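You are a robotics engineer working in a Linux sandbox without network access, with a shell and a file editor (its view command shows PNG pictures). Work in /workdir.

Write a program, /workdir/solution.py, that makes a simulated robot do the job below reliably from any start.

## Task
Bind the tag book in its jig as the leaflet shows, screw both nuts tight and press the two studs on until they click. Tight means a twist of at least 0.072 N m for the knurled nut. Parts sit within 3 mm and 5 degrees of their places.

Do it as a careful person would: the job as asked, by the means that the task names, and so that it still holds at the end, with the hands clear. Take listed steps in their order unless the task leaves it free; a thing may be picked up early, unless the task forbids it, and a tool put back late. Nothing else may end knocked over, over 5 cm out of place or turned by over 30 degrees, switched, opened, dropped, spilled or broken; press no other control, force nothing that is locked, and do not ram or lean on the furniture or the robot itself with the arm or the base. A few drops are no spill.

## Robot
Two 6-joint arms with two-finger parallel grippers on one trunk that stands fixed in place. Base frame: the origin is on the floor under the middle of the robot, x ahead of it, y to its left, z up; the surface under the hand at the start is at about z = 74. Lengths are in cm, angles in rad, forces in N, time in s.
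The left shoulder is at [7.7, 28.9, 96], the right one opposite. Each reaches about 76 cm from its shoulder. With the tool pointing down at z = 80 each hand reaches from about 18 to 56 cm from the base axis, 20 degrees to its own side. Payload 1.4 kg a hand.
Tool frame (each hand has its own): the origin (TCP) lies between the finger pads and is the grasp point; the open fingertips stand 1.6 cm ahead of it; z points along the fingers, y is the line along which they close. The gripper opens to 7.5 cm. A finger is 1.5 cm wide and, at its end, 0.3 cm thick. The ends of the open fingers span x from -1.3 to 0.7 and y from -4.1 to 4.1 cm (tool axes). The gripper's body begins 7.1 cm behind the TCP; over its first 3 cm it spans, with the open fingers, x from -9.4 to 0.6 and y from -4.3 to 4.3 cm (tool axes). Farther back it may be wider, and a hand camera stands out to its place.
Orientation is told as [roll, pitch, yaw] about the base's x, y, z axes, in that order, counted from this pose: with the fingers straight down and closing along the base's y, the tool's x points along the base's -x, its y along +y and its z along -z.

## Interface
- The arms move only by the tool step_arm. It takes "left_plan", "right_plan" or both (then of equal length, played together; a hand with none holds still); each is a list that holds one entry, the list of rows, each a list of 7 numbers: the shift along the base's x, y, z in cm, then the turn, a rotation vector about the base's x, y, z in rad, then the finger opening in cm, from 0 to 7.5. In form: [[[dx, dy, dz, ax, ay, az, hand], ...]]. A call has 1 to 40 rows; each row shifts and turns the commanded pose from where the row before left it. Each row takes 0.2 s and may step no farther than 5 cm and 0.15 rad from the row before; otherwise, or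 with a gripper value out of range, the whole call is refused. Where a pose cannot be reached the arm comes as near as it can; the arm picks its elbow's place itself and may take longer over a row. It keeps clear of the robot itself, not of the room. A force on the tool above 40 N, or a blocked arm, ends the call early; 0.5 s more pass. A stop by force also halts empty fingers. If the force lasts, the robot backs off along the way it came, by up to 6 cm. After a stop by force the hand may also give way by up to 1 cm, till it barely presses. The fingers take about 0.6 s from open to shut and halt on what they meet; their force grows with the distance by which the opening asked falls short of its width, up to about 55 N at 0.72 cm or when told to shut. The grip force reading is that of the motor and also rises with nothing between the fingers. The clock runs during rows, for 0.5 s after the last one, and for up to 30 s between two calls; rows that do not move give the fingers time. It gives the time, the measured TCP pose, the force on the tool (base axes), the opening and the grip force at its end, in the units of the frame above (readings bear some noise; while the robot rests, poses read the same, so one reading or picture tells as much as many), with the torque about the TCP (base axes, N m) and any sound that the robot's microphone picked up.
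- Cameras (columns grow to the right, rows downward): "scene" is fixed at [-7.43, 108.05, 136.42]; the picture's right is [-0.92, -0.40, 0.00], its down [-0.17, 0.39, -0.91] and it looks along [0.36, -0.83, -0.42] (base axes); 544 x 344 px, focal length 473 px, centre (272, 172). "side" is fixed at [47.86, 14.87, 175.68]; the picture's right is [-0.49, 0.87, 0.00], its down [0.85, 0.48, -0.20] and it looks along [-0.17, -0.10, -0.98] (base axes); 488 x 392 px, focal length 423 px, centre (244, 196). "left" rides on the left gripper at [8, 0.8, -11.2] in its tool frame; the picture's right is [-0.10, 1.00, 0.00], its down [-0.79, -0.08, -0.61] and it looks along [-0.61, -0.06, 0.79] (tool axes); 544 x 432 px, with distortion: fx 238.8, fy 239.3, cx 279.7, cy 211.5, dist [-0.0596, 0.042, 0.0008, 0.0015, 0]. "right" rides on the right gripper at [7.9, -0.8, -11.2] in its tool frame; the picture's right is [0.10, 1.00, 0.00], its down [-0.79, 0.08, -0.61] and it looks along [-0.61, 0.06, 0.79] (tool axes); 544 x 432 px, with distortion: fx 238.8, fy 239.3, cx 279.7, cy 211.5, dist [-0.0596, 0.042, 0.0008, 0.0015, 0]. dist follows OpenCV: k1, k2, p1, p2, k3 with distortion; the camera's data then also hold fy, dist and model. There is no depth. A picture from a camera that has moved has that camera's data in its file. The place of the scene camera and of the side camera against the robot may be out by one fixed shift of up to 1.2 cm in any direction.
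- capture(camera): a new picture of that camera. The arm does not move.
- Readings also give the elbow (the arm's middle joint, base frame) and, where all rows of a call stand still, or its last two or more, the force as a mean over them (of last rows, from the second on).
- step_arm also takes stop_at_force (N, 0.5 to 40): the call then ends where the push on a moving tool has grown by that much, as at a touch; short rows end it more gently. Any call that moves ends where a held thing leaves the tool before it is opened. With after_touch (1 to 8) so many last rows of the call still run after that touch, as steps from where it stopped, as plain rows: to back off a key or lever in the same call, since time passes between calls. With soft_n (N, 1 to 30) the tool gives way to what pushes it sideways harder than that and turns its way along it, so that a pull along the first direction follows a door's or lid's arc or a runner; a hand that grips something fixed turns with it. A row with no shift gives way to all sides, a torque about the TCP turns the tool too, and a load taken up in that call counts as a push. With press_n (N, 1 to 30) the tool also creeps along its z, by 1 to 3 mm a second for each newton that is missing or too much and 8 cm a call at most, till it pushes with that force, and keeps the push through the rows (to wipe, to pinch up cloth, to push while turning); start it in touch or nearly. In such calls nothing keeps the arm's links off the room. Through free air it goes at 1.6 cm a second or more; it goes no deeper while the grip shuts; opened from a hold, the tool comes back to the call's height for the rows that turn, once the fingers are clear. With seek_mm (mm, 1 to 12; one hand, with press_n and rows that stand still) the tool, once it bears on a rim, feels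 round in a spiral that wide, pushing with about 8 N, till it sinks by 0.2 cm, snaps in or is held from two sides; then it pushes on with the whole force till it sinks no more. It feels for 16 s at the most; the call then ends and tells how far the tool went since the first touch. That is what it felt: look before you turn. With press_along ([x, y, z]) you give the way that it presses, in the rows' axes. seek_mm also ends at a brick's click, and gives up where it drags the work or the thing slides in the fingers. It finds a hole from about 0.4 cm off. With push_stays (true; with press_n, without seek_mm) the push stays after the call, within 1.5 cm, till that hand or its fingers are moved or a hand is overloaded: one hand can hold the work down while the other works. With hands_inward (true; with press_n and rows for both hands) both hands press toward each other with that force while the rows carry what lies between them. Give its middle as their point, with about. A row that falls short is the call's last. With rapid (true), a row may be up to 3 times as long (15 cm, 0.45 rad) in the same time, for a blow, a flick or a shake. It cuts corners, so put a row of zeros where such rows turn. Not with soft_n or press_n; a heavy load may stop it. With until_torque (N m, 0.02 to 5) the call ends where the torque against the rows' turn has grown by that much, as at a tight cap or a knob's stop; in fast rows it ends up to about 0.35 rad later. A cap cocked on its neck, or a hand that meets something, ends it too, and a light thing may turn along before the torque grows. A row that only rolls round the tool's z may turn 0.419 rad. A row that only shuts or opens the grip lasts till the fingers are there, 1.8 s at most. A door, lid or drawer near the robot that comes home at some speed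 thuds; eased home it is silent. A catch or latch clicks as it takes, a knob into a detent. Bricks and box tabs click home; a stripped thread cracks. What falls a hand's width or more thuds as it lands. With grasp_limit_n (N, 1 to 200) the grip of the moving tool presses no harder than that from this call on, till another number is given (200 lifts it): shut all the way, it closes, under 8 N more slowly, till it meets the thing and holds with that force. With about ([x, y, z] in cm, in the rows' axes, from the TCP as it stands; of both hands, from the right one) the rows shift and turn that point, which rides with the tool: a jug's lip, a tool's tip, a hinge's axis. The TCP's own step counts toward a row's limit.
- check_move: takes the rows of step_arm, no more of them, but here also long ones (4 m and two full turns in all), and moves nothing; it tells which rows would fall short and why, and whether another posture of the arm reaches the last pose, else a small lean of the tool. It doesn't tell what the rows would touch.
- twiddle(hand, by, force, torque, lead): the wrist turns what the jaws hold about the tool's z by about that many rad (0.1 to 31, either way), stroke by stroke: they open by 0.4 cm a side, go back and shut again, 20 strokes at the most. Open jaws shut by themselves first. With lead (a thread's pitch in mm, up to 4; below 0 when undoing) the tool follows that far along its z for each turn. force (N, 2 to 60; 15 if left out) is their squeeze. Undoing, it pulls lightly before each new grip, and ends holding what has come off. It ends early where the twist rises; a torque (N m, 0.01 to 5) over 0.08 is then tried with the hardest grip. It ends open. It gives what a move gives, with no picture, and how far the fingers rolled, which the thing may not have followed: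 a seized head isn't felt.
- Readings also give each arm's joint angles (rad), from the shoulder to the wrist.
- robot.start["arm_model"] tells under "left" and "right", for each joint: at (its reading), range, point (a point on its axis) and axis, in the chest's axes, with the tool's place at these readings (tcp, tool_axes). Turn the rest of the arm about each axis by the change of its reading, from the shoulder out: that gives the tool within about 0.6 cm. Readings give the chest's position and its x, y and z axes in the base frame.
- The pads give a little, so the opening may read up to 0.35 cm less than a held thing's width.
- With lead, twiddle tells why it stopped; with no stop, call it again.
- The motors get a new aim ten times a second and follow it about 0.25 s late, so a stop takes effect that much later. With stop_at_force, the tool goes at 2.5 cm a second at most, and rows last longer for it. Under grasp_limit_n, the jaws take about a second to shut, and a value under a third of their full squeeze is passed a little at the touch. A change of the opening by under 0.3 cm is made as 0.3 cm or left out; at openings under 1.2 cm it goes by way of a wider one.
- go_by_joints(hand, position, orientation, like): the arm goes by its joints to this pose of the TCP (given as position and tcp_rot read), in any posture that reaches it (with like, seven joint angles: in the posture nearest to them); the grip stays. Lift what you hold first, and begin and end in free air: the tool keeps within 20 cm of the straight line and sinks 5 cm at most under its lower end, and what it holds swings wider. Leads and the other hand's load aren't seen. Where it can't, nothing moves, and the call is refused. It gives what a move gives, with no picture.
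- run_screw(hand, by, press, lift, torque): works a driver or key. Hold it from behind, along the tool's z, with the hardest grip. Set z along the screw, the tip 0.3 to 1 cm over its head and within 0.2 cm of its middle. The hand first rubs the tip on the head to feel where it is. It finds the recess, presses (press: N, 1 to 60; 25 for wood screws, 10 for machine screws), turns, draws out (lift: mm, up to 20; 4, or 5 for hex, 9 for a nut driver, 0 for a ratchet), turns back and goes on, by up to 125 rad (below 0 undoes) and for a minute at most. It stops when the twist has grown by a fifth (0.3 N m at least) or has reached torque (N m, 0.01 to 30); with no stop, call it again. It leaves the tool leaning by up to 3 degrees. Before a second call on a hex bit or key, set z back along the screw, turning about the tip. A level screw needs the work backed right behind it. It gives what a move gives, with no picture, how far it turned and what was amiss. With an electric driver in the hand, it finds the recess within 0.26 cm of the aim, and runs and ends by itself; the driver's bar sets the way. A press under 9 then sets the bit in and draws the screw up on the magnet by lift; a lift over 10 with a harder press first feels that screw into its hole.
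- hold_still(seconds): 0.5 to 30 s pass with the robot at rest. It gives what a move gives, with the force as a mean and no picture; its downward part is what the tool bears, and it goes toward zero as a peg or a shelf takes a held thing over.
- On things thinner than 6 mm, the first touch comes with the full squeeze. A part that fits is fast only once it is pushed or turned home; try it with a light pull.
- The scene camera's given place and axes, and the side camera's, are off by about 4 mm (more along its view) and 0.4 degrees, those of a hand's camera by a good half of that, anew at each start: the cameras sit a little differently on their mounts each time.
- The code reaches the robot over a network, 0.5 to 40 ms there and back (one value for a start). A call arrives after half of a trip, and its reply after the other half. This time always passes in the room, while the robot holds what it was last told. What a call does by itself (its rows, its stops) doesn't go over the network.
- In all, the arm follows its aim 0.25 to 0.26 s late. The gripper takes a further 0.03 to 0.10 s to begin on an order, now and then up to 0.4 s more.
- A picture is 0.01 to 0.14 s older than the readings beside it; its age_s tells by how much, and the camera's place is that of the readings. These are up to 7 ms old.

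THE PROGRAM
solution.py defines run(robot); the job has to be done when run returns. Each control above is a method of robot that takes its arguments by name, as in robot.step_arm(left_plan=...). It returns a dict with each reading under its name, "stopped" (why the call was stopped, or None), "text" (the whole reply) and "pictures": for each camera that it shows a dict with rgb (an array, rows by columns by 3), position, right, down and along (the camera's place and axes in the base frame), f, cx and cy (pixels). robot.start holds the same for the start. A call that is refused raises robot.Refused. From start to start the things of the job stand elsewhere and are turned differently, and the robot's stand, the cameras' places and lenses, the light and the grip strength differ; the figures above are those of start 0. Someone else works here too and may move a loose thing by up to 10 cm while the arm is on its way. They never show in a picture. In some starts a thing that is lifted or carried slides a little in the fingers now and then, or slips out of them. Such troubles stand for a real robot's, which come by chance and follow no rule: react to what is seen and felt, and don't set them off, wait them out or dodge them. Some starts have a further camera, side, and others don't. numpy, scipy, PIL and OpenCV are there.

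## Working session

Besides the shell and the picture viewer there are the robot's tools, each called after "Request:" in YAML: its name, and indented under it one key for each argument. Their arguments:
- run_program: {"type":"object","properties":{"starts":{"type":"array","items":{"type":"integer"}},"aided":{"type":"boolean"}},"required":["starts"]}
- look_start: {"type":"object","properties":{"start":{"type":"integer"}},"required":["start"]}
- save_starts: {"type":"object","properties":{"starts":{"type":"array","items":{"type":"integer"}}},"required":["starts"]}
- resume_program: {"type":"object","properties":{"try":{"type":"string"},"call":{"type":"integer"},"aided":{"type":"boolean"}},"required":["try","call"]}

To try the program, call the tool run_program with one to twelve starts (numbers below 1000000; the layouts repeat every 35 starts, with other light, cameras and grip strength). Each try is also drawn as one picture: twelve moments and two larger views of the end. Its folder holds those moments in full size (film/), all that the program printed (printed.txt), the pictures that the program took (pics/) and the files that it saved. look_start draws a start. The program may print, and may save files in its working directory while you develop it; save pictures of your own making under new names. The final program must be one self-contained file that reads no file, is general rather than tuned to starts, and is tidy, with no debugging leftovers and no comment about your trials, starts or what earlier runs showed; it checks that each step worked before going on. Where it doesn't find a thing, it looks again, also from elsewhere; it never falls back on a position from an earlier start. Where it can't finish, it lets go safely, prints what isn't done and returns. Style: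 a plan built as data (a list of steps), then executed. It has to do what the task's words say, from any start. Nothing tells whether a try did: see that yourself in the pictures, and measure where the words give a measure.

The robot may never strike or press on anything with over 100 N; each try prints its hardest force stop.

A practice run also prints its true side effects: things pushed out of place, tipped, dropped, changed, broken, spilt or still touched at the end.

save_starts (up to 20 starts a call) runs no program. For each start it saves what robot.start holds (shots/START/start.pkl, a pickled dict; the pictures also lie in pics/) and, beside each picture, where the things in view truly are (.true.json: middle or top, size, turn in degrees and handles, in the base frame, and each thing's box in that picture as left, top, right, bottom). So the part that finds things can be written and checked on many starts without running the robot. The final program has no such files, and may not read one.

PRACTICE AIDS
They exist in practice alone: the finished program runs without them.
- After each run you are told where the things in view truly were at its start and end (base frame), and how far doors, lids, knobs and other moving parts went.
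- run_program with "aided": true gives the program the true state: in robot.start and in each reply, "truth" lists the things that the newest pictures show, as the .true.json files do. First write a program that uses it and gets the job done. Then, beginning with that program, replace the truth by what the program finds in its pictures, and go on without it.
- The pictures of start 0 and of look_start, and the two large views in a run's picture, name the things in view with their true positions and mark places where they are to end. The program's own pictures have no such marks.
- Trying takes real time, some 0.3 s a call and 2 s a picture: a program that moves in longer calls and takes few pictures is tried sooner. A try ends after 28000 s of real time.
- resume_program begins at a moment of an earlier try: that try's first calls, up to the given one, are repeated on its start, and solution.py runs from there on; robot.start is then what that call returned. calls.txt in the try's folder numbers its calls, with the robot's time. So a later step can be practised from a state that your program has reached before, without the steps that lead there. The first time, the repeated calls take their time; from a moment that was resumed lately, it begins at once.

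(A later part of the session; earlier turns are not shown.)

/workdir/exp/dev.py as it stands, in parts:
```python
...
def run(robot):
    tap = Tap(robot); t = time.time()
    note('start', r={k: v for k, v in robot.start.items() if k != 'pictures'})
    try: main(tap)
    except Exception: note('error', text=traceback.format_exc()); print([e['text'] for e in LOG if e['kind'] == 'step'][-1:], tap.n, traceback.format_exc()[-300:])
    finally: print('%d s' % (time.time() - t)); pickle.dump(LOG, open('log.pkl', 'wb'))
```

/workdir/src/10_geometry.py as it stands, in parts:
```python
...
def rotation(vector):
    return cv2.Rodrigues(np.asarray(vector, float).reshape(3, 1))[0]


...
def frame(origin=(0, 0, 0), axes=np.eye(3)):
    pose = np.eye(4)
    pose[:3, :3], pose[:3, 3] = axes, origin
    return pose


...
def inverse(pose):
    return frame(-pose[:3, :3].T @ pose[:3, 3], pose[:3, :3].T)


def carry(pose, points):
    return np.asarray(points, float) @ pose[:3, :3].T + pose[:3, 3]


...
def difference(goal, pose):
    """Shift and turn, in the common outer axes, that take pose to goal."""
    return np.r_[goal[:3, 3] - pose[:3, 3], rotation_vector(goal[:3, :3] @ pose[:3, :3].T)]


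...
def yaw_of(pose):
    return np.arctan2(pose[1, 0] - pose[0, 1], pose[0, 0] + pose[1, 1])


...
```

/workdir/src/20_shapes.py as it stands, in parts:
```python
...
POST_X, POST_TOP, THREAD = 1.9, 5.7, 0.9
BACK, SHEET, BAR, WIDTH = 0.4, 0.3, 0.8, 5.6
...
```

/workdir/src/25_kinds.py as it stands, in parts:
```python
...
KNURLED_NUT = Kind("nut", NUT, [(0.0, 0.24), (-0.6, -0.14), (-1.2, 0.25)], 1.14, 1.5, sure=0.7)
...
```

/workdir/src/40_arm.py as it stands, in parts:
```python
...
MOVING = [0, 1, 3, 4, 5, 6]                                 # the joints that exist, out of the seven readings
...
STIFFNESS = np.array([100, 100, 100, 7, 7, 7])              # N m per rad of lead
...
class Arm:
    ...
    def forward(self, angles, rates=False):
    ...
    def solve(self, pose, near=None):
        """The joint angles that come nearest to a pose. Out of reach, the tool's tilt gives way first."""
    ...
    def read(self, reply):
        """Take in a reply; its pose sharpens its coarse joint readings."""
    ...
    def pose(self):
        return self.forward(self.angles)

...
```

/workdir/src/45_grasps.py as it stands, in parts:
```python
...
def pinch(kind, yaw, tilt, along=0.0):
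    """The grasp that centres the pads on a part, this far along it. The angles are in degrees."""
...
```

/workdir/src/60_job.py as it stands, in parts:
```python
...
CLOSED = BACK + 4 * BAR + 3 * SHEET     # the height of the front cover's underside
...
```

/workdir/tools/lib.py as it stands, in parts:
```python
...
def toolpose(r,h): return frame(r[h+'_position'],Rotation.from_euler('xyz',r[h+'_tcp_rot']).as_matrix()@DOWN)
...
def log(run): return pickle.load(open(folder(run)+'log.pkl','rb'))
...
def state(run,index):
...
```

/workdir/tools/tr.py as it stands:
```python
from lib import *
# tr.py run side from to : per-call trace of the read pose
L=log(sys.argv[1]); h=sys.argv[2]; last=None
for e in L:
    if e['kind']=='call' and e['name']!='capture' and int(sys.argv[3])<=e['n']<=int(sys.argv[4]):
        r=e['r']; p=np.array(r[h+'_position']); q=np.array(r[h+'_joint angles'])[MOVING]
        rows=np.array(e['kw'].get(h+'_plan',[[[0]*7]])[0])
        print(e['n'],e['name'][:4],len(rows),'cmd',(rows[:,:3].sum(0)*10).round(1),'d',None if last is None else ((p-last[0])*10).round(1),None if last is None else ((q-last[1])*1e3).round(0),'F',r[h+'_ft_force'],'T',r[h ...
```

```bash
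cd /workdir/tools; for s in 46 35 60; do echo "#### $s"; python - <<EOF
import subprocess
from lib import *
L=log('024:$s'); a=[e['n'] for e in L if e['kind']=='step' and e['index']==9][0]; t=[e['n'] for e in L if e['kind']=='trouble' and e['n']>a][0]
print(subprocess.run(['python','ev.py','024:$s',str(a),str(t+2),'probe,trouble,peck,confirm,call,step,press'],capture_output=True,text=True).stdout)
print(subprocess.run(['python','tr.py','024:$s','left',str(t-9),str(t+2)],capture_output=True,text=True).stdout)
EOF
done | cut -c1-220
```

```text
#### 46
  368 CONFIRM front cover [ 0.6  0.6  1.5 -1.8  1.4 -4.6] [0.93, 0.87]
== 368 screw the far nut tight
  397 PECK nut True calls 7 rubs 0 [-0.7  0.4 -3.  12.8 13.3  2.4]
  407 probe 0.09 turns 0.00 [ -1. -29.  21. -10.  -8.  -4.] [(81.4, 152.0), (78.3, -91.0)]
  416 probe 0.07 turns 0.50 [ 12. -28.  27. -19.  -3.   6.] [(81.3, -26.0), (78.3, -90.0)]
  426 probe 0.05 turns 1.00 [ 13. -24.  18. -13.  -3.   3.] [(81.6, 155.0), (78.5, -91.0)]
  436 probe 0.08 turns 1.50 [ 14. -35.  30. -15.  -0.   5.] [(81.6, -23.0), (78.5, -145.0)]
  446 probe 0.06 turns 2.00 [ 15. -28.  25. -17.  -1.   8.] [(81.6, 157.0), (78.3, 102.0)]
  454 trouble {'wall': '1798341141.554178', 'cpu': '34.256057213', 'text': 'the nut is not held as it should be'}

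445 step 5 cmd [ 3.9 -4.3 13.7] d None None F [6.7, -4.9, 0.4] T [0.09, 0.04, 0.06] 1.37  
447 step 36 cmd [  4.6  10.8 -11.1] d [7.5 5.4 0.2] [  -20.    24.   -45.    55.  -513. -3002.] F [-9.1, 5.4, -0.7] T [-0.04, -0.04, 0.05] 1.37  
448 step 1 cmd [ 6.5 -2.3  9.7] d [ 1.2 -0.4  4. ] [  0.   2. -21.  21.   0.   0.] F [-7.4, 2.7, -1.2] T [0.0, 0.03, 0.02] 1.37  
449 step 3 cmd [0. 0. 0.] d [-0.4 -0.3  0.2] [0. 0. 1. 0. 0. 0.] F [-2.6, 0.7, -0.3] T [-0.06, 0.0, 0.04] 2.66  
450 step 37 cmd [-7.7 -6.7 -6.1] d [ 2.4 -4.6  0.8] [  14.  -19.   28.  -44.  534. 3143.] F [-7.0, 7.2, -0.4] T [-0.05, -0.06, -0.07] 2.69  
451 step 6 cmd [-9.2 -0.7 -3.6] d [-2.2 -1.2 -0.3] [  0.   7. -10.  14. -10.   7.] F [-6.4, 6.2, 0.7] T [0.04, -0.11, -0.04] 2.69  
452 step 6 cmd [-7.6  1.2 -3.4] d [-3.  -1.9 -0.8] [  0.   2.   0.   7. -20.  -2.] F [-5.9, 5.6, 2.1] T [0.02, -0.08, 0.07] 2.69  
453 step 6 cmd [-4.6  2.5 -2.9] d [-1.2 -0.2 -0.4] [ 0.  1.  0.  0. -3. -5.] F [-2.7, 4.1, 3.9] T [-0.02, -0.16, 0.02] 2.69  
454 step 4 cmd [0 0 0] d [-3.1 -0.3  0.2] [  0.   0.  -2.  14. -11.   0.] F [-5.8, 4.5, 3.6] T [0.04, -0.16, 0.02] 0.0  
455 step 1 cmd [19.4 -5.2 19.5] d [1.  0.9 2.7] [ -3.   0. -10.  10.  -3.   0.] F [-6.9, 3.9, -1.4] T [0.01, -0.08, 0.04] 0.0  
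456 step 3 cmd [0 0 0] d [ 1.2 -0.6  1.4] [-2.  0. -6.  2. -2.  0.] F [-7.0, 3.7, -0.7] T [0.0, -0.08, 0.09] 0.0  

#### 35
  417 CONFIRM front cover [ 0.2  0.1  0.9 -2.6 -3.2  4.1] [0.96, 0.94]
== 417 screw the far nut tight
  444 PECK nut True calls 6 rubs 0 [ 0.   0.5 -4.3 -5.5 16.2 -0.8]
  454 probe 0.05 turns 0.00 [  3.   8. -38.  33.  -7. -11.] [(81.4, 158.0), (78.3, -90.0)]
  462 probe 0.07 turns 0.50 [ 11.  15. -53.  46.  -6.  -4.] [(81.3, -22.0), (78.2, -90.0)]
  470 probe 0.06 turns 1.00 [ 12.  11. -50.  46.  -7.  -8.] [(81.3, 159.0), (78.2, -90.0)]
  478 probe 0.07 turns 1.50 [ 12.  12. -51.  50.  -4.  -9.] [(81.2, -20.0), (78.2, -90.0)]
  488 probe 0.10 turns 2.00 [ 11.  34. -66.  66.  -0.  -9.] [(81.2, 162.0), (78.2, -90.0)]
  496 probe 0.07 turns 2.50 [  3.  33. -68.  67.  -4.  -7.] [(81.2, -15.0), (78.3, -90.0)]
  506 probe 0.08 turns 3.00 [  2.  33. -61.  66.  -6. -10.] [(81.1, 166.0), (78.3, -90.0)]
  514 trouble {'wall': '1798341672.997936', 'cpu': '33.396580343', 'text': 'the nut is not held as it should be'}

505 step 5 cmd [-10.5  10.8  -2.9] d None None F [7.9, -5.2, 2.4] T [0.02, -0.12, 0.08] 1.36  
507 step 36 cmd [  2.7   6.4 -12.5] d [ 4.6  7.7 -0.9] [  -16.     7.   -10.    31.  -507. -3023.] F [-2.4, -0.4, 4.2] T [0.04, -0.05, 0.07] 1.38  
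508 step 1 cmd [ 1.3  1.1 10.2] d [0.  0.  0.5] [ 0. -6.  8. -7.  0.  0.] F [9.4, -4.2, 4.0] T [0.03, 0.16, 0.06] 1.38  
509 step 3 cmd [0. 0. 0.] d [-5.   2.2 -4. ] [ 2. -3. 23. -5.  2.  0.] F [4.8, -2.5, 1.2] T [-0.06, -0.07, 0.01] 2.68  
510 step 37 cmd [ -4.3 -10.2  -6. ] d [-20.6  -9.9   2.9] [  25.   12.  -30.   87.  482. 3147.] F [-10.0, 4.7, 2.5] T [-0.17, -0.03, -0.08] 2.67  
511 step 6 cmd [17.3 -2.2 -0.3] d [0.8 0.2 0. ] [ 1.  0.  0. -3.  9.  5.] F [-7.0, 2.2, 4.8] T [-0.12, 0.18, -0.06] 2.67  
512 step 6 cmd [16.6 -2.3  0.9] d [ 1.2 -0.2 -0.1] [ 7.  0. -1. -2. 17.  7.] F [-8.8, 2.9, 6.5] T [-0.16, 0.28, -0.01] 2.67  
513 step 6 cmd [15.6 -1.9  1.9] d [1.1 0.2 0.1] [ 4.  0.  0. -2. 12.  2.] F [-10.2, 3.0, 7.3] T [-0.16, 0.38, -0.02] 2.68  
514 step 4 cmd [0 0 0] d [-6.3  4.6  2.4] [ 0. -3.  0. 32.  9. -2.] F [-5.3, -0.9, 9.7] T [-0.06, 0.34, -0.02] 0.31  
515 step 2 cmd [-68.5  20.9   6.8] d [-4.8  1.1 -0.1] [  3. -16.  31.  -7.   2.   9.] F [6.7, -4.9, 3.6] T [-0.15, 0.0, -0.03] 0.3  
516 step 3 cmd [0 0 0] d [-0.4  0.  -0.3] [ 0. -2.  4. -4.  0.  2.] F [6.9, -5.4, 4.2] T [-0.1, -0.05, -0.06] 0.3  

#### 60
  405 CONFIRM front cover [ 0.6  1.   1.2 -4.3 -3.8 -0.6] [0.96, 0.89]
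== 405 screw the far nut tight
  452 PECK nut True calls 5 rubs 0 [ 1.1 -0.4 -4.7  5.8  3.2  5.2]
  462 probe 0.08 turns 0.00 [ -4. -25.   6. -14.  -7. -18.] [(81.4, -143.0), (78.3, -90.0)]
  471 probe 0.04 turns 0.50 [ -5. -19.   7. -14. -10. -18.] [(81.3, 38.0), (78.2, -90.0)]
  481 probe 0.06 turns 1.00 [ -5. -16.  -1.  -7. -11. -26.] [(81.3, -141.0), (78.2, -90.0)]
  489 probe 0.05 turns 1.50 [ -4. -15.  10. -11. -10. -20.] [(81.2, 38.0), (78.2, -90.0)]
  497 probe 0.09 turns 2.00 [ -4. -13.   6.  -9. -10. -22.] [(81.2, -141.0), (78.2, -90.0)]
  507 probe 0.03 turns 2.50 [ -4.  -5.  -8.  12.  -9. -26.] [(81.2, 39.0), (78.2, -90.0)]
  517 probe 0.05 turns 3.00 [ -4.   0. -18.  30.  -6. -26.] [(81.1, -141.0), (78.3, -90.0)]
  527 probe 0.06 turns 3.50 [ -4.  -5. -18.  23.  -8. -26.] [(81.1, 39.0), (78.3, -90.0)]
  535 probe 0.06 turns 4.00 [ -4.   4. -24.  25. -11. -28.] [(81.1, -140.0), (78.2, -90.0)]
  545 probe 0.03 turns 4.50 [-14.   9. -17.  29. -10. -31.] [(81.0, 40.0), (78.3, -90.0)]
  555 probe 0.04 turns 5.00 [-15.  15. -33.  41. -11. -27.] [(81.0, -140.0), (78.2, -89.0)]
  563 trouble {'wall': '1798341782.0294087', 'cpu': '33.729765571', 'text': 'the nut is not held as it should be'}

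554 step 5 cmd [-4.6  6.3  0.1] d None None F [11.2, -6.2, 3.5] T [0.16, 0.09, 0.04] 1.36  
556 step 36 cmd [  2.5   8.2 -15.5] d [ 3.7  7.1 -2. ] [  -18.    39.   -68.    82.  -524. -3017.] F [-10.6, 1.3, 1.0] T [0.09, 0.08, 0.11] 1.36  
557 step 1 cmd [ 1.2 -2.2 12.2] d [ 0.7 -0.6  1.1] [  0. -16.  24. -23.   0.   2.] F [12.0, -4.8, 4.0] T [0.12, 0.18, -0.02] 1.36  
558 step 3 cmd [0. 0. 0.] d [-5.2  1.5 -2. ] [ 2.  0. 10. 13.  0.  0.] F [5.7, -2.3, 0.8] T [-0.02, 0.03, -0.02] 2.69  
559 step 37 cmd [-6.2 -9.6 -7.9] d [-14.4  -2.8   0.4] [  25.   -3.    0.   40.  548. 3143.] F [-8.1, 3.6, 2.8] T [-0.04, -0.05, -0.07] 2.69  
560 step 6 cmd [12.5 -6.5  0.5] d [ 0.8 -0.2 -0.5] [ 0.  1.  0. -2. -2.  5.] F [-6.1, 2.6, 4.2] T [0.09, 0.12, -0.09] 2.69  
561 step 6 cmd [11.7 -6.1  1.2] d [ 1.5 -0.4  0.5] [ 0.  0.  0. -5.  0.  0.] F [-6.9, 3.0, 4.7] T [0.13, 0.19, -0.11] 2.69  
562 step 6 cmd [10.6 -5.7  1.7] d [ 1.5 -0.5 -0.2] [-2.  0.  0. -7. -1.  0.] F [-7.5, 4.2, 5.7] T [0.18, 0.26, -0.09] 2.69  
563 step 4 cmd [0 0 0] d [ 39.3 -16.4   4.2] [  -5.    0.   -3. -166.  -23.   32.] F [-4.4, 2.0, 0.5] T [0.09, 0.09, -0.02] 0.0  
564 step 1 cmd [14.4  1.8 11.3] d [ 7.4 -0.9 -8.3] [ -2.   2.  37. -70.   4.   3.] F [6.7, -2.4, -0.4] T [0.01, 0.07, -0.04] 0.0  
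565 step 3 cmd [0 0 0] d [ 2.8 -0.7  0.8] [  0.   0.   0. -12.   0.   0.] F [7.5, -3.1, -0.1] T [0.06, 0.12, 0.01] 0.0  
```

```bash
cd /workdir/tools; cat > d1.py <<'EOF'
from lib import *
def integ(L,h,f):
    P=toolpose(L[0]['r'],h); out={}
    for e in L:
        if e['kind']=='call' and e['name']=='step_arm' and h+'_plan' in e['kw']:
            for row in e['kw'][h+'_plan'][0]:
                r=f(np.array(row[:6])); P=frame(P[:3,3]+r[:3],rotation(r[3:])@P[:3,:3])
            M=toolpose(e['r'],h)
            if e['r']['stopped']: P=M
            out[e['n']]=difference(P,M)
    return out
U=np.array([10,10,10,1e3,1e3,1e3]); np.set_printoptions(precision=0)
H={'exact':lambda r:r,'r2/3':lambda r:np.r_[r[:3].round(2),r[3:].round(3)],'r3/3':lambda r:r.round(3),'r4':lambda r:r.round(4),'r2/2':lambda r:r.round(2)}
for run in sys.argv[1:]:
    L=log(run); ns=[e['n']-1 for e in L if e['kind']=='probe'][:14]
    O={k:integ(L,'left',f) for k,f in H.items()}
    print(run)
    for n in ns[1::3]: print(n,' '.join('%s %s'%(k,(O[k][n]*U).round().astype(int).tolist()) for k in H))
EOF
python d1.py 024:60 024:35 024:67 024:51; head -c 900 ../runs/024_start60/calls.txt; sed -n '556,560p' ../runs/024_start60/calls.txt | cut -c1-400; ls ../runs/024_start60
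```

```text
024:60
470 exact [3, 0, 8, -16, -18, -14] r2/3 [2, -5, 5, -22, -13, -34] r3/3 [3, 0, 8, -22, -13, -34] r4 [3, 0, 8, -16, -19, -15] r2/2 [2, -5, 5, -65, 84, 78]
496 exact [2, 0, 5, -11, -9, -18] r2/3 [-1, -4, 3, -16, -13, -38] r3/3 [2, 0, 5, -16, -13, -38] r4 [2, 0, 5, -10, -10, -18] r2/2 [-1, -4, 3, -141, 102, 119]
526 exact [-1, 1, 7, -3, 7, -22] r2/3 [-5, -2, 4, -11, -3, -42] r3/3 [-1, 1, 7, -11, -3, -42] r4 [-1, 1, 7, -1, 6, -22] r2/2 [-5, -2, 4, -336, 161, 186]
554 exact [-2, 7, 1, 1, 30, -13] r2/3 [-6, 4, -3, -7, 19, -39] r3/3 [-2, 7, 1, -7, 19, -39] r4 [-2, 7, 1, 3, 29, -13] r2/2 [-6, 4, -3, -546, 232, 233]
024:35
461 exact [0, -7, 6, -2, 10, -17] r2/3 [-4, 0, 2, 29, 20, -18] r3/3 [-1, -6, 6, 29, 20, -18] r4 [0, -7, 6, -3, 10, -17] r2/2 [-4, 0, 2, 19, -98, -17]
487 exact [-3, -4, 1, 15, 33, -21] r2/3 [-9, 3, -4, 49, 47, -18] r3/3 [-3, -4, 1, 49, 47, -18] r4 [-3, -4, 1, 14, 32, -21] r2/2 [-9, 3, -4, 11, -159, 93]
538 exact [5, -10, 8, -9, -6, -18] r2/3 [-2, -2, 2, 24, 16, -16] r3/3 [5, -10, 8, 24, 16, -16] r4 [5, -10, 8, -9, -6, -18] r2/2 [-2, -2, 2, -52, -217, 243]
562 exact [5, -9, 8, -3, -1, -17] r2/3 [-2, -1, 2, 17, 26, -21] r3/3 [5, -9, 8, 17, 26, -21] r4 [5, -9, 8, -4, -1, -17] r2/2 [-2, -1, 2, 20, -128, 330]
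585 exact [4, -9, 8, -7, 0, -28] r2/3 [-1, -2, 3, 13, 30, -34] r3/3 [4, -9, 8, 13, 30, -34] r4 [4, -9, 8, -8, 0, -30] r2/2 [-1, -2, 3, 65, -60, 422]
024:67
484 exact [0, 3, 6, -29, -15, 0] r2/3 [3, -2, 8, -50, -35, 0] r3/3 [0, 3, 6, -50, -35, 0] r4 [0, 3, 6, -27, -11, 2] r2/2 [3, -2, 8, -94, 63, 193]
511 exact [0, 4, 4, -25, -11, 0] r2/3 [3, 0, 5, -46, -19, 7] r3/3 [0, 4, 4, -46, -19, 7] r4 [0, 4, 4, -21, -7, 1] r2/2 [3, 0, 5, -323, 316, 261]
538 exact [1, 3, 5, -26, -20, 3] r2/3 [4, -1, 7, -47, -20, 17] r3/3 [2, 3, 5, -47, -20, 17] r4 [1, 3, 5, -22, -17, 5] r2/2 [4, -1, 7, -564, 577, 346]
567 exact [1, 2, 4, -32, -11, -2] r2/3 [3, -3, 7, -68, -3, 19] r3/3 [1, 2, 4, -68, -3, 19] r4 [1, 2, 4, -29, -7, 0] r2/2 [3, -3, 7, -794, 858, 431]
594 exact [0, 4, 2, -22, -15, -16] r2/3 [2, -1, 6, -78, -12, 13] r3/3 [1, 4, 2, -78, -12, 13] r4 [0, 4, 2, -19, -11, -14] r2/2 [2, -1, 6, -1001, 1166, 478]
024:51
541 exact [6, 1, 8, -31, -13, -5] r2/3 [5, -3, 4, -47, 43, -16] r3/3 [6, 1, 8, -47, 43, -16] r4 [6, 1, 8, -30, -12, -7] r2/2 [5, -3, 4, -224, 134, -34]
571 exact [6, 0, 16, -30, -25, -3] r2/3 [6, -3, 11, -43, 35, -22] r3/3 [6, 0, 16, -43, 35, -22] r4 [6, 0, 16, -28, -24, -5] r2/2 [6, -3, 11, -221, 220, -30]
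601 exact [7, -1, 20, -37, -33, -5] r2/3 [7, -3, 16, -58, 36, -24] r3/3 [7, -1, 20, -58, 36, -24] r4 [7, -1, 20, -35, -32, -6] r2/2 [7, -3, 16, -193, 312, 9]
630 exact [6, 1, 14, -30, -25, -2] r2/3 [7, -1, 10, -60, 50, -18] r3/3 [6, 1, 14, -60, 50, -18] r4 [6, 0, 14, -28, -23, -2] r2/2 [7, -1, 10, -188, 374, 11]
659 exact [5, 0, 14, -30, -23, -2] r2/3 [7, 0, 10, -57, 53, -21] r3/3 [5, 0, 14, -57, 53, -21] r4 [5, 0, 14, -27, -22, -3] r2/2 [7, 0, 10, -242, 388, -41]
1 4.5 s step_arm
2 4.5 s capture
3 9.3 s step_arm
4 9.3 s capture
5 12.3 s step_arm
6 12.3 s capture
7 15.9 s step_arm
8 15.9 s capture
9 21.2 s step_arm
10 21.2 s capture
11 27.1 s step_arm
12 27.1 s capture
13 32.7 s step_arm
14 36.9 s step_arm
15 36.9 s capture
16 41.3 s step_arm
17 41.3 s capture
18 44.5 s step_arm
19 44.5 s capture
20 48.2 s step_arm
21 48.2 s capture
22 53.4 s step_arm
23 53.4 s capture
24 58.4 s step_arm
25 58.5 s capture
26 64.0 s step_arm
27 68.8 s step_arm
28 70.9 s step_arm
29 71.0 s capture
30 72.5 s step_arm
31 74.2 s step_arm
32 76.2 s step_arm
33 76.2 s capture
34 77.3 s step_arm
35 79.0 s step_arm
36 80.8 s step_arm
37 82.5 s step_arm
38 84.8 s step_arm
39 84.8 s capture
40 86.0 s step_arm
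41 87.7 s step_arm
42 89.4 s step_arm
43 91.1 s step_arm
44 93.0 s step_arm
45 93.1 s capture
46 94.8 s step_arm
47 96.9 s step_arm
48 97.0 s capture
49 100.7 s step_ar556 1087.3 s step_arm
557 1088.0 s step_arm
558 1089.1 s step_arm
559 1097.1 s step_arm
560 1098.8 s step_arm
calls.txt
film
film.png
log.pkl
pics
printed.txt
solution.py
```

```bash
cd /workdir/tools; cat > d2.py <<'EOF'
from lib import *
np.set_printoptions(precision=0)
for run in sys.argv[1:]:
    L=log(run); job=state(run,9); h=job.worker
    C={e['n']:e for e in L if e['kind']=='call'}
    print(run,'lead',(h.lead.T*1e3).round(), 'lim',h.limits[:,2].round(2).tolist(),h.limits[:,3].round(2).tolist())
    for e in [e for e in L if e['kind']=='probe'][:13]:
        r=C[e['n']-1]['r']; q=np.array(r['left_joint angles'])[MOVING]; J=h.forward(q,True)[1]
        tau=J[:3].T@r['left_ft_force']/100+J[3:].T@r['left_ft_torque']
        print(e['n'],(q*1e3).round().astype(int).tolist(),'lag',(e['lag']*1e3).round(),'fromF',(-tau/STIFFNESS*1e3).round(),r['left_ft_force'],r['left_position'])
EOF
python d2.py 024:60 024:35 024:67
```

```text
024:60 lead [[ -8.  -2. -13.  14.  -2.  -4.]
 [  5.  23.  14.  11.  11.   8.]] lim [0.03, 3.05] [-1.54, 1.54]
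462 [370, 1058, 841, 1162, 1765, 1410] lag [ -4. -25.   6. -14.  -7. -18.] fromF [ -3.   6.  14. 190.   7. -44.] [5.3, -2.9, -0.1] [53.52, 10.41, 82.26]
471 [370, 1052, 840, 1162, 1768, 1410] lag [ -5. -19.   7. -14. -10. -18.] fromF [  6.  19.  33. 393. -37. -72.] [11.6, -3.5, 1.1] [53.64, 10.39, 82.54]
481 [372, 1051, 848, 1157, 1768, 1417] lag [ -5. -16.  -1.  -7. -11. -26.] fromF [  6.  24.  37. 429. -20. -83.] [12.2, -3.9, 1.6] [53.58, 10.38, 82.42]
489 [370, 1052, 838, 1164, 1768, 1412] lag [ -4. -15.  10. -11. -10. -20.] fromF [  8.  23.  36. 432. -32. -82.] [12.0, -3.3, 1.3] [53.69, 10.41, 82.6]
497 [370, 1051, 841, 1161, 1768, 1414] lag [ -4. -13.   6.  -9. -10. -22.] fromF [  9.  12.  23. 295. -38. -63.] [8.6, -1.9, 0.3] [53.66, 10.41, 82.54]
507 [370, 1045, 855, 1152, 1766, 1415] lag [ -4.  -5.  -8.  12.  -9. -26.] fromF [  5.  28.  40. 444. -13. -82.] [12.6, -4.1, 2.3] [53.61, 10.42, 82.48]
517 [370, 1040, 866, 1140, 1766, 1414] lag [ -4.   0. -18.  30.  -6. -26.] fromF [ -1.  22.  36. 434.  11. -84.] [11.0, -4.9, 1.1] [53.7, 10.39, 82.48]
527 [370, 1045, 864, 1145, 1766, 1415] lag [ -4.  -5. -18.  23.  -8. -26.] fromF [  4.  25.  40. 468. -11. -90.] [13.2, -4.7, 1.5] [53.52, 10.47, 82.23]
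535 [370, 1037, 871, 1143, 1770, 1417] lag [ -4.   4. -24.  25. -11. -28.] fromF [  6.   3.   9. 134. -28. -31.] [4.1, -0.5, -0.4] [53.56, 10.53, 82.49]
545 [365, 1037, 864, 1143, 1768, 1421] lag [-14.   9. -17.  29. -10. -31.] fromF [ -6.  28.  37. 397.  36. -76.] [9.8, -5.3, 2.7] [53.82, 10.66, 82.68]
555 [365, 1031, 880, 1138, 1770, 1415] lag [-15.  15. -33.  41. -11. -27.] fromF [ -8.  33.  42. 432.  30. -82.] [11.2, -6.2, 3.5] [53.61, 10.72, 82.58]
024:35 lead [[  3.  10. -37.  17.  -5.   2.]
 [  4.  21.  14.  10.  11.   8.]] lim [0.03, 3.05] [-1.54, 1.54]
454 [431, 894, 1148, 1089, 1862, 1431] lag [  3.   8. -38.  33.  -7. -11.] fromF [ -3.  12.  20. 205.   5. -44.] [4.9, -3.1, 0.9] [48.76, 10.98, 82.21]
462 [436, 887, 1164, 1075, 1861, 1424] lag [ 11.  15. -53.  46.  -6.  -4.] fromF [ -1.  17.  31. 327.   2. -66.] [8.8, -4.3, 1.1] [48.6, 10.76, 82.16]
470 [435, 890, 1161, 1079, 1862, 1429] lag [ 12.  11. -50.  46.  -7.  -8.] fromF [  4.  18.  36. 398. -21. -79.] [10.4, -3.9, 0.5] [48.62, 10.85, 82.05]
478 [436, 888, 1161, 1077, 1859, 1431] lag [ 12.  12. -51.  50.  -4.  -9.] fromF [ -2.  19.  34. 370.  14. -76.] [9.2, -4.8, 0.9] [48.63, 10.76, 82.1]
488 [436, 873, 1176, 1068, 1855, 1429] lag [ 11.  34. -66.  66.  -0.  -9.] fromF [ -0.  24.  35. 330.  -3. -72.] [8.4, -4.1, 2.5] [48.54, 10.67, 82.42]
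496 [431, 874, 1178, 1066, 1859, 1429] lag [  3.  33. -68.  67.  -4.  -7.] fromF [-10.  25.  35. 328.  27. -70.] [7.4, -5.7, 2.6] [48.66, 10.98, 82.35]
506 [431, 880, 1171, 1072, 1861, 1433] lag [  2.  33. -61.  66.  -6. -10.] fromF [ -6.  25.  35. 342.  23. -74.] [7.9, -5.2, 2.4] [48.67, 10.97, 82.27]
539 [429, 894, 1143, 1089, 1854, 1419] lag [ 12.  26. -79.  44.  -6.  -6.] fromF [  6.  17.  33. 346. -29. -71.] [9.9, -3.2, 1.0] [48.86, 10.94, 82.33]
546 [429, 888, 1150, 1082, 1859, 1417] lag [ 12.  31. -87.  51. -10.  -4.] fromF [ -4.  20.  32. 322.  13. -69.] [7.9, -4.6, 1.7] [48.91, 10.97, 82.38]
554 [429, 894, 1143, 1087, 1857, 1421] lag [ 12.  27. -80.  46.  -8.  -6.] fromF [  1.  17.  30. 327.  -3. -65.] [8.4, -3.7, 0.8] [48.92, 10.94, 82.35]
563 [429, 892, 1145, 1087, 1855, 1421] lag [ 12.  28. -82.  51.  -3.  -5.] fromF [  1.  21.  34. 357.  -9. -71.] [9.4, -4.2, 1.5] [48.84, 10.93, 82.34]
570 [429, 892, 1145, 1089, 1861, 1435] lag [ 12.  28. -82.  49.  -8. -19.] fromF [ -1.  21.  36. 368.   4. -95.] [9.5, -4.9, 1.5] [48.89, 10.99, 82.35]
577 [429, 892, 1145, 1089, 1861, 1435] lag [ 12.  27. -82.  50.  -8. -20.] fromF [ -4.  23.  37. 372.  17. -99.] [9.3, -5.7, 1.9] [48.91, 10.99, 82.32]
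024:67 lead [[ -3. -22.  29. -10.  -5.  -6.]
 [  7.  23.  13.  12.  10.   7.]] lim [0.03, 3.05] [-1.54, 1.54]
475 [644, 906, 1126, 1082, 1805, 1485] lag [-10. -42.  66. -43.  -9. -12.] fromF [ -6.  20.  36. 378.  20. -75.] [8.0, -7.8, 1.3] [43.85, 1.03, 82.18]
485 [646, 906, 1129, 1079, 1815, 1484] lag [-10. -48.  63. -47. -15. -10.] fromF [ -5.  13.  24. 261.  18. -51.] [5.6, -5.8, 0.6] [43.96, 1.13, 82.06]
493 [646, 906, 1124, 1084, 1813, 1484] lag [-10. -46.  68. -53. -16. -11.] fromF [ -3.  19.  34. 361.   6. -75.] [7.9, -7.1, 1.2] [43.96, 1.09, 82.21]
502 [646, 902, 1129, 1080, 1812, 1484] lag [-11. -41.  63. -49. -14. -11.] fromF [ -9.  21.  35. 350.  32. -69.] [7.0, -7.9, 1.8] [43.92, 1.07, 82.27]
512 [646, 908, 1124, 1082, 1812, 1484] lag [-12. -44.  68. -51. -14. -12.] fromF [ -0.  21.  36. 376.  -7. -83.] [8.5, -6.9, 1.4] [43.9, 1.03, 82.15]
521 [648, 902, 1129, 1080, 1815, 1485] lag [-12. -41.  63. -50. -17. -13.] fromF [ -6.  23.  37. 372.  16. -71.] [7.7, -7.7, 1.9] [43.92, 1.07, 82.23]
530 [646, 909, 1121, 1086, 1813, 1485] lag [-11. -47.  72. -58. -16. -11.] fromF [ -3.  23.  39. 407.   1. -79.] [8.8, -7.6, 1.5] [43.96, 1.07, 82.16]
539 [646, 908, 1127, 1080, 1806, 1484] lag [-10. -46.  65. -53.  -9.  -8.] fromF [ -6.  18.  33. 342.  29. -67.] [7.4, -7.5, 1.1] [43.86, 1.02, 82.05]
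549 [646, 908, 1127, 1079, 1813, 1491] lag [-10. -47.  65. -54. -16. -16.] fromF [ -7.  17.  33. 371.  13. -74.] [7.7, -7.8, 0.6] [43.97, 1.07, 82.04]
558 [646, 908, 1121, 1086, 1810, 1487] lag [-11. -46.  71. -58. -13. -12.] fromF [ -6.  16.  31. 351.  21. -74.] [7.2, -7.3, 0.5] [43.91, 1.02, 82.26]
568 [648, 904, 1131, 1077, 1817, 1489] lag [-12. -42.  61. -50. -20. -13.] fromF [ -7.   8.  19. 225.  13. -51.] [4.3, -5.3, -0.1] [43.93, 1.09, 82.13]
577 [648, 911, 1115, 1091, 1815, 1487] lag [-13. -47.  77. -63. -14. -14.] fromF [ -8.  16.  32. 365.  37. -77.] [7.2, -7.7, 0.4] [43.91, 1.03, 82.18]
586 [646, 911, 1117, 1093, 1812, 1506] lag [-11. -46.  75. -65. -12. -33.] fromF [ -3.  18.  33. 365.  19. -98.] [7.7, -7.3, 0.8] [43.94, 1.06, 82.16]
```

```bash
cd /workdir/tools; cat > d3.py <<'EOF'
from lib import *
# d3.py run from to: true-frame place of the pads' middle, relative to the first, with lag
np.set_printoptions(precision=1)
run=sys.argv[1]; L=log(run); job=state(run,9); h=job.worker; a,b=int(sys.argv[2]),int(sys.argv[3])
n9=[e['n'] for e in L if e['kind']=='step' and e['index']==9][0]
cmd=h.forward(h.aim); aim=h.aim; g=inverse(pinch(KNURLED_NUT,0,-15)); post=carry(h.jig,[POST_X,0,CLOSED+SHEET])
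for e in L:
    if e['kind']=='call' and e['name']=='step_arm' and e['n']>n9 and 'left_plan' in e['kw']:
        for row in e['kw']['left_plan'][0]: cmd=frame(cmd[:3,3]+row[:3],rotation(row[3:6])@cmd[:3,:3])
        h.read(e['r'])
        for _ in range(30):
            P,J=h.forward(aim,True); aim=aim+np.clip(np.linalg.solve(J,difference(cmd,P)),-.3,.3)
        if e['r']['stopped']: aim=h.joints; cmd=h.forward(aim)
        if a<=e['n']<=b:
            N=h.pose@g
            print(e['n'],len(e['kw']['left_plan'][0]),'at',((N[:3,3]-post)*10).round(1),'lean',(N[:2,2]*1e3).round().astype(int).tolist(),'yaw %d'%np.degrees(yaw_of(N)),'lag',((aim-h.joints)*1e3).round().astype(int).tolist(),e['r']['left_opening'],e['r']['left_ft_force'])
EOF
python d3.py 024:60 452 520
```

```text
452 6 at [0.4 1.4 3.9] lean [3, -17] yaw 23 lag [-10, 20, -8, 9, -1, -5] 1.36 [-3.1, 1.3, 1.4]
453 29 at [1.9 1.8 2.9] lean [-1, 1] yaw -111 lag [-16, 30, -19, 17, -11, -19] 1.36 [-13.7, 3.2, 0.8]
454 1 at [2.5 1.6 3.8] lean [-3, 2] yaw -111 lag [-10, 2, -14, 6, -2, -7] 1.36 [0.8, 0.0, 0.9]
455 3 at [4.3 0.9 4. ] lean [-10, 4] yaw -111 lag [-10, 1, -12, 12, -3, -6] 2.69 [6.3, -1.9, 1.9]
456 37 at [2.6 0.5 2.1] lean [0, 4] yaw 68 lag [-2, 12, -3, 5, 12, -2] 2.69 [-13.3, 6.4, -0.5]
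457 6 at [-0.2 -0.3  2.4] lean [11, 5] yaw 68 lag [-4, 10, 2, 11, -8, -17] 2.69 [0.2, 0.7, 1.5]
458 6 at [-0.9  0.4 -1.6] lean [17, 0] yaw 68 lag [-4, 13, 3, -4, 11, -14] 2.69 [3.7, -1.7, 3.5]
459 6 at [-1.9  0.7 -0.9] lean [20, -1] yaw 68 lag [-4, -24, 1, 11, 14, -14] 2.69 [2.2, 0.1, -1.8]
460 4 at [-0.8  0.6 -0.3] lean [15, -1] yaw 68 lag [-4, -23, 1, 14, 12, -15] 1.36 [2.7, -0.9, -0.2]
461 5 at [-0.7  0.6 -0.3] lean [7, 2] yaw 60 lag [-4, -25, 6, -14, -7, -18] 1.36 [5.3, -2.9, -0.1]
463 36 at [ 2.   2.7 -1.9] lean [-2, -3] yaw -111 lag [-16, 21, -30, 23, -12, -21] 1.36 [-14.2, 2.6, 0.1]
464 1 at [ 3.1  2.4 -1. ] lean [-5, -2] yaw -111 lag [-11, -5, -11, 0, -1, -8] 1.36 [4.6, -1.1, 0.6]
465 3 at [ 4.8  1.8 -1.3] lean [-11, 0] yaw -111 lag [-10, -5, -12, 8, -1, -7] 2.65 [5.5, -1.2, 0.0]
466 37 at [ 4.3 -0.9  5.9] lean [-16, 9] yaw 68 lag [-4, 25, -23, 18, 13, -2] 2.65 [-6.7, 3.1, 0.2]
467 6 at [1.1 0.7 2.4] lean [-1, 1] yaw 68 lag [-4, 23, -20, 15, 11, -16] 2.65 [-7.3, 3.3, 0.4]
468 6 at [0.4 0.7 1.3] lean [4, 0] yaw 68 lag [-4, 20, -14, 10, -7, -20] 2.65 [-11.3, 5.4, 0.5]
469 4 at [1.1 0.3 1.4] lean [3, 1] yaw 68 lag [-4, 17, -9, 10, -7, -14] 1.36 [3.8, -1.4, 2.7]
470 5 at [0.6 0.4 2.4] lean [-1, 2] yaw 60 lag [-5, -19, 7, -14, -10, -18] 1.36 [11.6, -3.5, 1.1]
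472 36 at [1.4 2.2 0.7] lean [-7, 3] yaw -111 lag [-16, 40, -53, 36, -9, -27] 1.36 [-13.2, 2.6, 0.1]
473 1 at [2.4 1.8 1.8] lean [-9, 4] yaw -111 lag [-10, -4, -9, -2, 1, -8] 1.36 [7.0, -2.1, 1.7]
474 3 at [5.6 0.6 1.5] lean [-21, 8] yaw -111 lag [-10, -3, -10, 12, 0, -8] 2.69 [7.2, -2.5, 0.7]
475 37 at [ 3.7 -0.3  4. ] lean [-15, 9] yaw 68 lag [-3, 549, -1100, 572, 13, 4] 2.69 [-9.0, 5.0, 0.3]
476 6 at [0.3 0.5 2.7] lean [3, 4] yaw 68 lag [-3, 542, -1084, 556, -6, -2] 2.69 [-11.4, 4.9, -0.5]
477 6 at [ 3.5 -0.9  2.9] lean [-9, 9] yaw 68 lag [-4, 543, -1081, 546, -6, -16] 2.69 [-1.1, 1.5, 1.6]
478 6 at [-0.1  0.5  0.5] lean [7, 1] yaw 68 lag [-4, 541, -1080, 555, 8, -19] 2.69 [-5.8, 2.6, 1.7]
479 4 at [-0.4  0.6  0.3] lean [8, 0] yaw 68 lag [-4, 540, -1079, 554, 8, -19] 1.36 [-12.4, 6.0, 0.2]
480 5 at [0.  0.3 1.2] lean [-1, 1] yaw 60 lag [-5, 576, -1214, 614, -11, -26] 1.36 [12.2, -3.9, 1.6]
482 36 at [ 1.4  2.5 -0.3] lean [-3, -1] yaw -111 lag [-16, 31, -40, 27, -10, -21] 1.36 [-12.9, 3.2, -0.1]
483 1 at [2.5 2.  0.2] lean [-8, 2] yaw -111 lag [-10, 1, -19, 8, 1, -6] 1.36 [9.7, -3.2, 1.7]
484 3 at [ 2.6  2.  -1.9] lean [-11, 2] yaw -111 lag [-10, 6, -36, 24, 0, -9] 2.69 [13.3, -4.3, 2.4]
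485 37 at [ 3.8 -0.5  4.3] lean [-14, 9] yaw 68 lag [-3, 28, -31, 24, 13, 1] 2.69 [-2.8, 1.4, 1.5]
486 6 at [0.2 1.  2.2] lean [0, 1] yaw 68 lag [-4, 28, -31, 20, 11, -5] 2.69 [-11.3, 5.2, -0.7]
487 4 at [1.  0.9 2.2] lean [-3, 1] yaw 68 lag [-4, 26, -27, 20, 10, -5] 1.36 [-2.5, 1.9, 2.1]
488 5 at [1.1 0.6 3. ] lean [-2, 2] yaw 60 lag [-4, -15, 10, -11, -10, -20] 1.36 [12.0, -3.3, 1.3]
490 36 at [1.  2.1 1.6] lean [-4, 6] yaw -111 lag [-15, 43, -48, 32, -4, -22] 1.36 [-12.3, 3.5, 0.8]
491 1 at [1.9 1.7 3. ] lean [-7, 7] yaw -111 lag [-10, 0, -11, 2, -1, -8] 1.36 [9.0, -2.0, 2.1]
492 3 at [3.  1.3 1.5] lean [-11, 9] yaw -111 lag [-10, 0, -17, 13, 0, -8] 2.69 [7.1, -2.8, 1.1]
493 37 at [1.8 0.7 3.6] lean [-8, 3] yaw 68 lag [-4, 30, -33, 20, 10, -2] 2.69 [-10.9, 5.4, -0.2]
494 6 at [0.3 0.9 1.7] lean [0, 1] yaw 68 lag [-4, 28, -30, 16, -8, -15] 2.69 [-11.3, 5.4, -0.6]
495 4 at [0.8 0.5 1.7] lean [0, 2] yaw 68 lag [-4, 26, -27, 16, -7, -14] 1.36 [-1.6, 0.8, 1.1]
496 5 at [0.8 0.6 2.4] lean [-2, 2] yaw 60 lag [-4, -13, 6, -9, -10, -22] 1.36 [8.6, -1.9, 0.3]
498 36 at [1.5 1.7 1.3] lean [-2, 6] yaw -111 lag [-15, 36, -34, 24, -3, -22] 1.36 [-5.7, 0.9, 1.6]
499 1 at [1.9 1.6 1.8] lean [-3, 7] yaw -111 lag [-11, 3, -16, 5, -1, -8] 1.36 [4.8, -1.8, 0.4]
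500 3 at [ 1.6  1.7 -0.8] lean [-2, 6] yaw -111 lag [-10, 2, -25, 14, 0, -8] 2.69 [9.2, -3.6, 0.5]
501 37 at [0.4 1.2 2.7] lean [-3, 5] yaw 68 lag [-3, 36, -45, 25, 13, 2] 2.69 [-12.5, 6.2, -1.1]
502 6 at [ 7.1 -1.7  3.4] lean [-26, 14] yaw 68 lag [-3, 32, -30, 10, -8, -4] 2.69 [1.5, 0.1, 2.2]
503 6 at [ 4.4 -1.2  2.9] lean [-16, 13] yaw 68 lag [-3, 34, -31, 30, -7, -17] 2.69 [-0.9, 1.5, 1.0]
504 6 at [0.7 0.4 1.3] lean [-1, 6] yaw 68 lag [-3, 36, -35, 32, 8, -19] 2.69 [2.1, -0.8, 1.6]
505 4 at [0.3 0.5 1. ] lean [0, 5] yaw 68 lag [-4, 36, -37, 32, 7, -19] 1.36 [-2.8, 3.5, 2.0]
506 5 at [0.3 0.6 1.8] lean [-3, 4] yaw 60 lag [-4, -5, -8, 12, -9, -26] 1.36 [12.6, -4.1, 2.3]
508 36 at [-0.3  2.7  0.3] lean [3, 1] yaw -111 lag [-16, 39, -39, 32, -7, -21] 1.36 [-14.7, 2.1, 0.8]
509 1 at [0.7 2.2 0.9] lean [-2, 3] yaw -111 lag [-10, 9, -20, 21, 1, -10] 1.36 [11.7, -4.2, 2.4]
510 3 at [-1.2  3.1 -0.3] lean [3, 0] yaw -111 lag [-11, 12, -32, 25, -1, -10] 2.69 [-1.1, -0.4, 0.5]
511 37 at [-1.   2.1  2. ] lean [5, 1] yaw 68 lag [-2, 32, -36, 24, 13, -2] 2.69 [-11.3, 6.0, -0.4]
512 6 at [ 3.3 -0.1  2.1] lean [-9, 10] yaw 68 lag [-2, 29, -30, 16, -8, -3] 2.69 [3.2, -1.5, 2.0]
513 6 at [-2.4  1.4 -1.6] lean [11, 4] yaw 68 lag [-3, 30, -45, 31, -8, -18] 2.69 [-8.0, 3.1, -0.9]
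514 6 at [ 2.8 -0.5  2.6] lean [-9, 10] yaw 68 lag [-3, -15, -34, 14, 10, -17] 2.69 [13.0, -3.5, -1.2]
515 4 at [2.3 0.2 2.8] lean [-9, 7] yaw 68 lag [-3, -12, -38, 14, 7, -15] 1.36 [11.4, -4.1, -0.6]
516 5 at [1.2 0.3 1.7] lean [-9, 7] yaw 60 lag [-4, 0, -18, 30, -6, -26] 1.36 [11.0, -4.9, 1.1]
518 36 at [-0.3  2.9  0.3] lean [1, -2] yaw -111 lag [-17, 42, -45, 42, -9, -26] 1.36 [-12.7, 2.2, 0.6]
519 1 at [1.1 2.3 1.5] lean [-4, -1] yaw -111 lag [-11, 5, -13, 22, 1, -11] 1.36 [12.4, -4.0, 2.1]
520 3 at [-2.   3.8 -2.3] lean [6, -6] yaw -111 lag [-11, 8, -32, 29, 0, -11] 2.69 [10.2, -3.0, 1.5]
```

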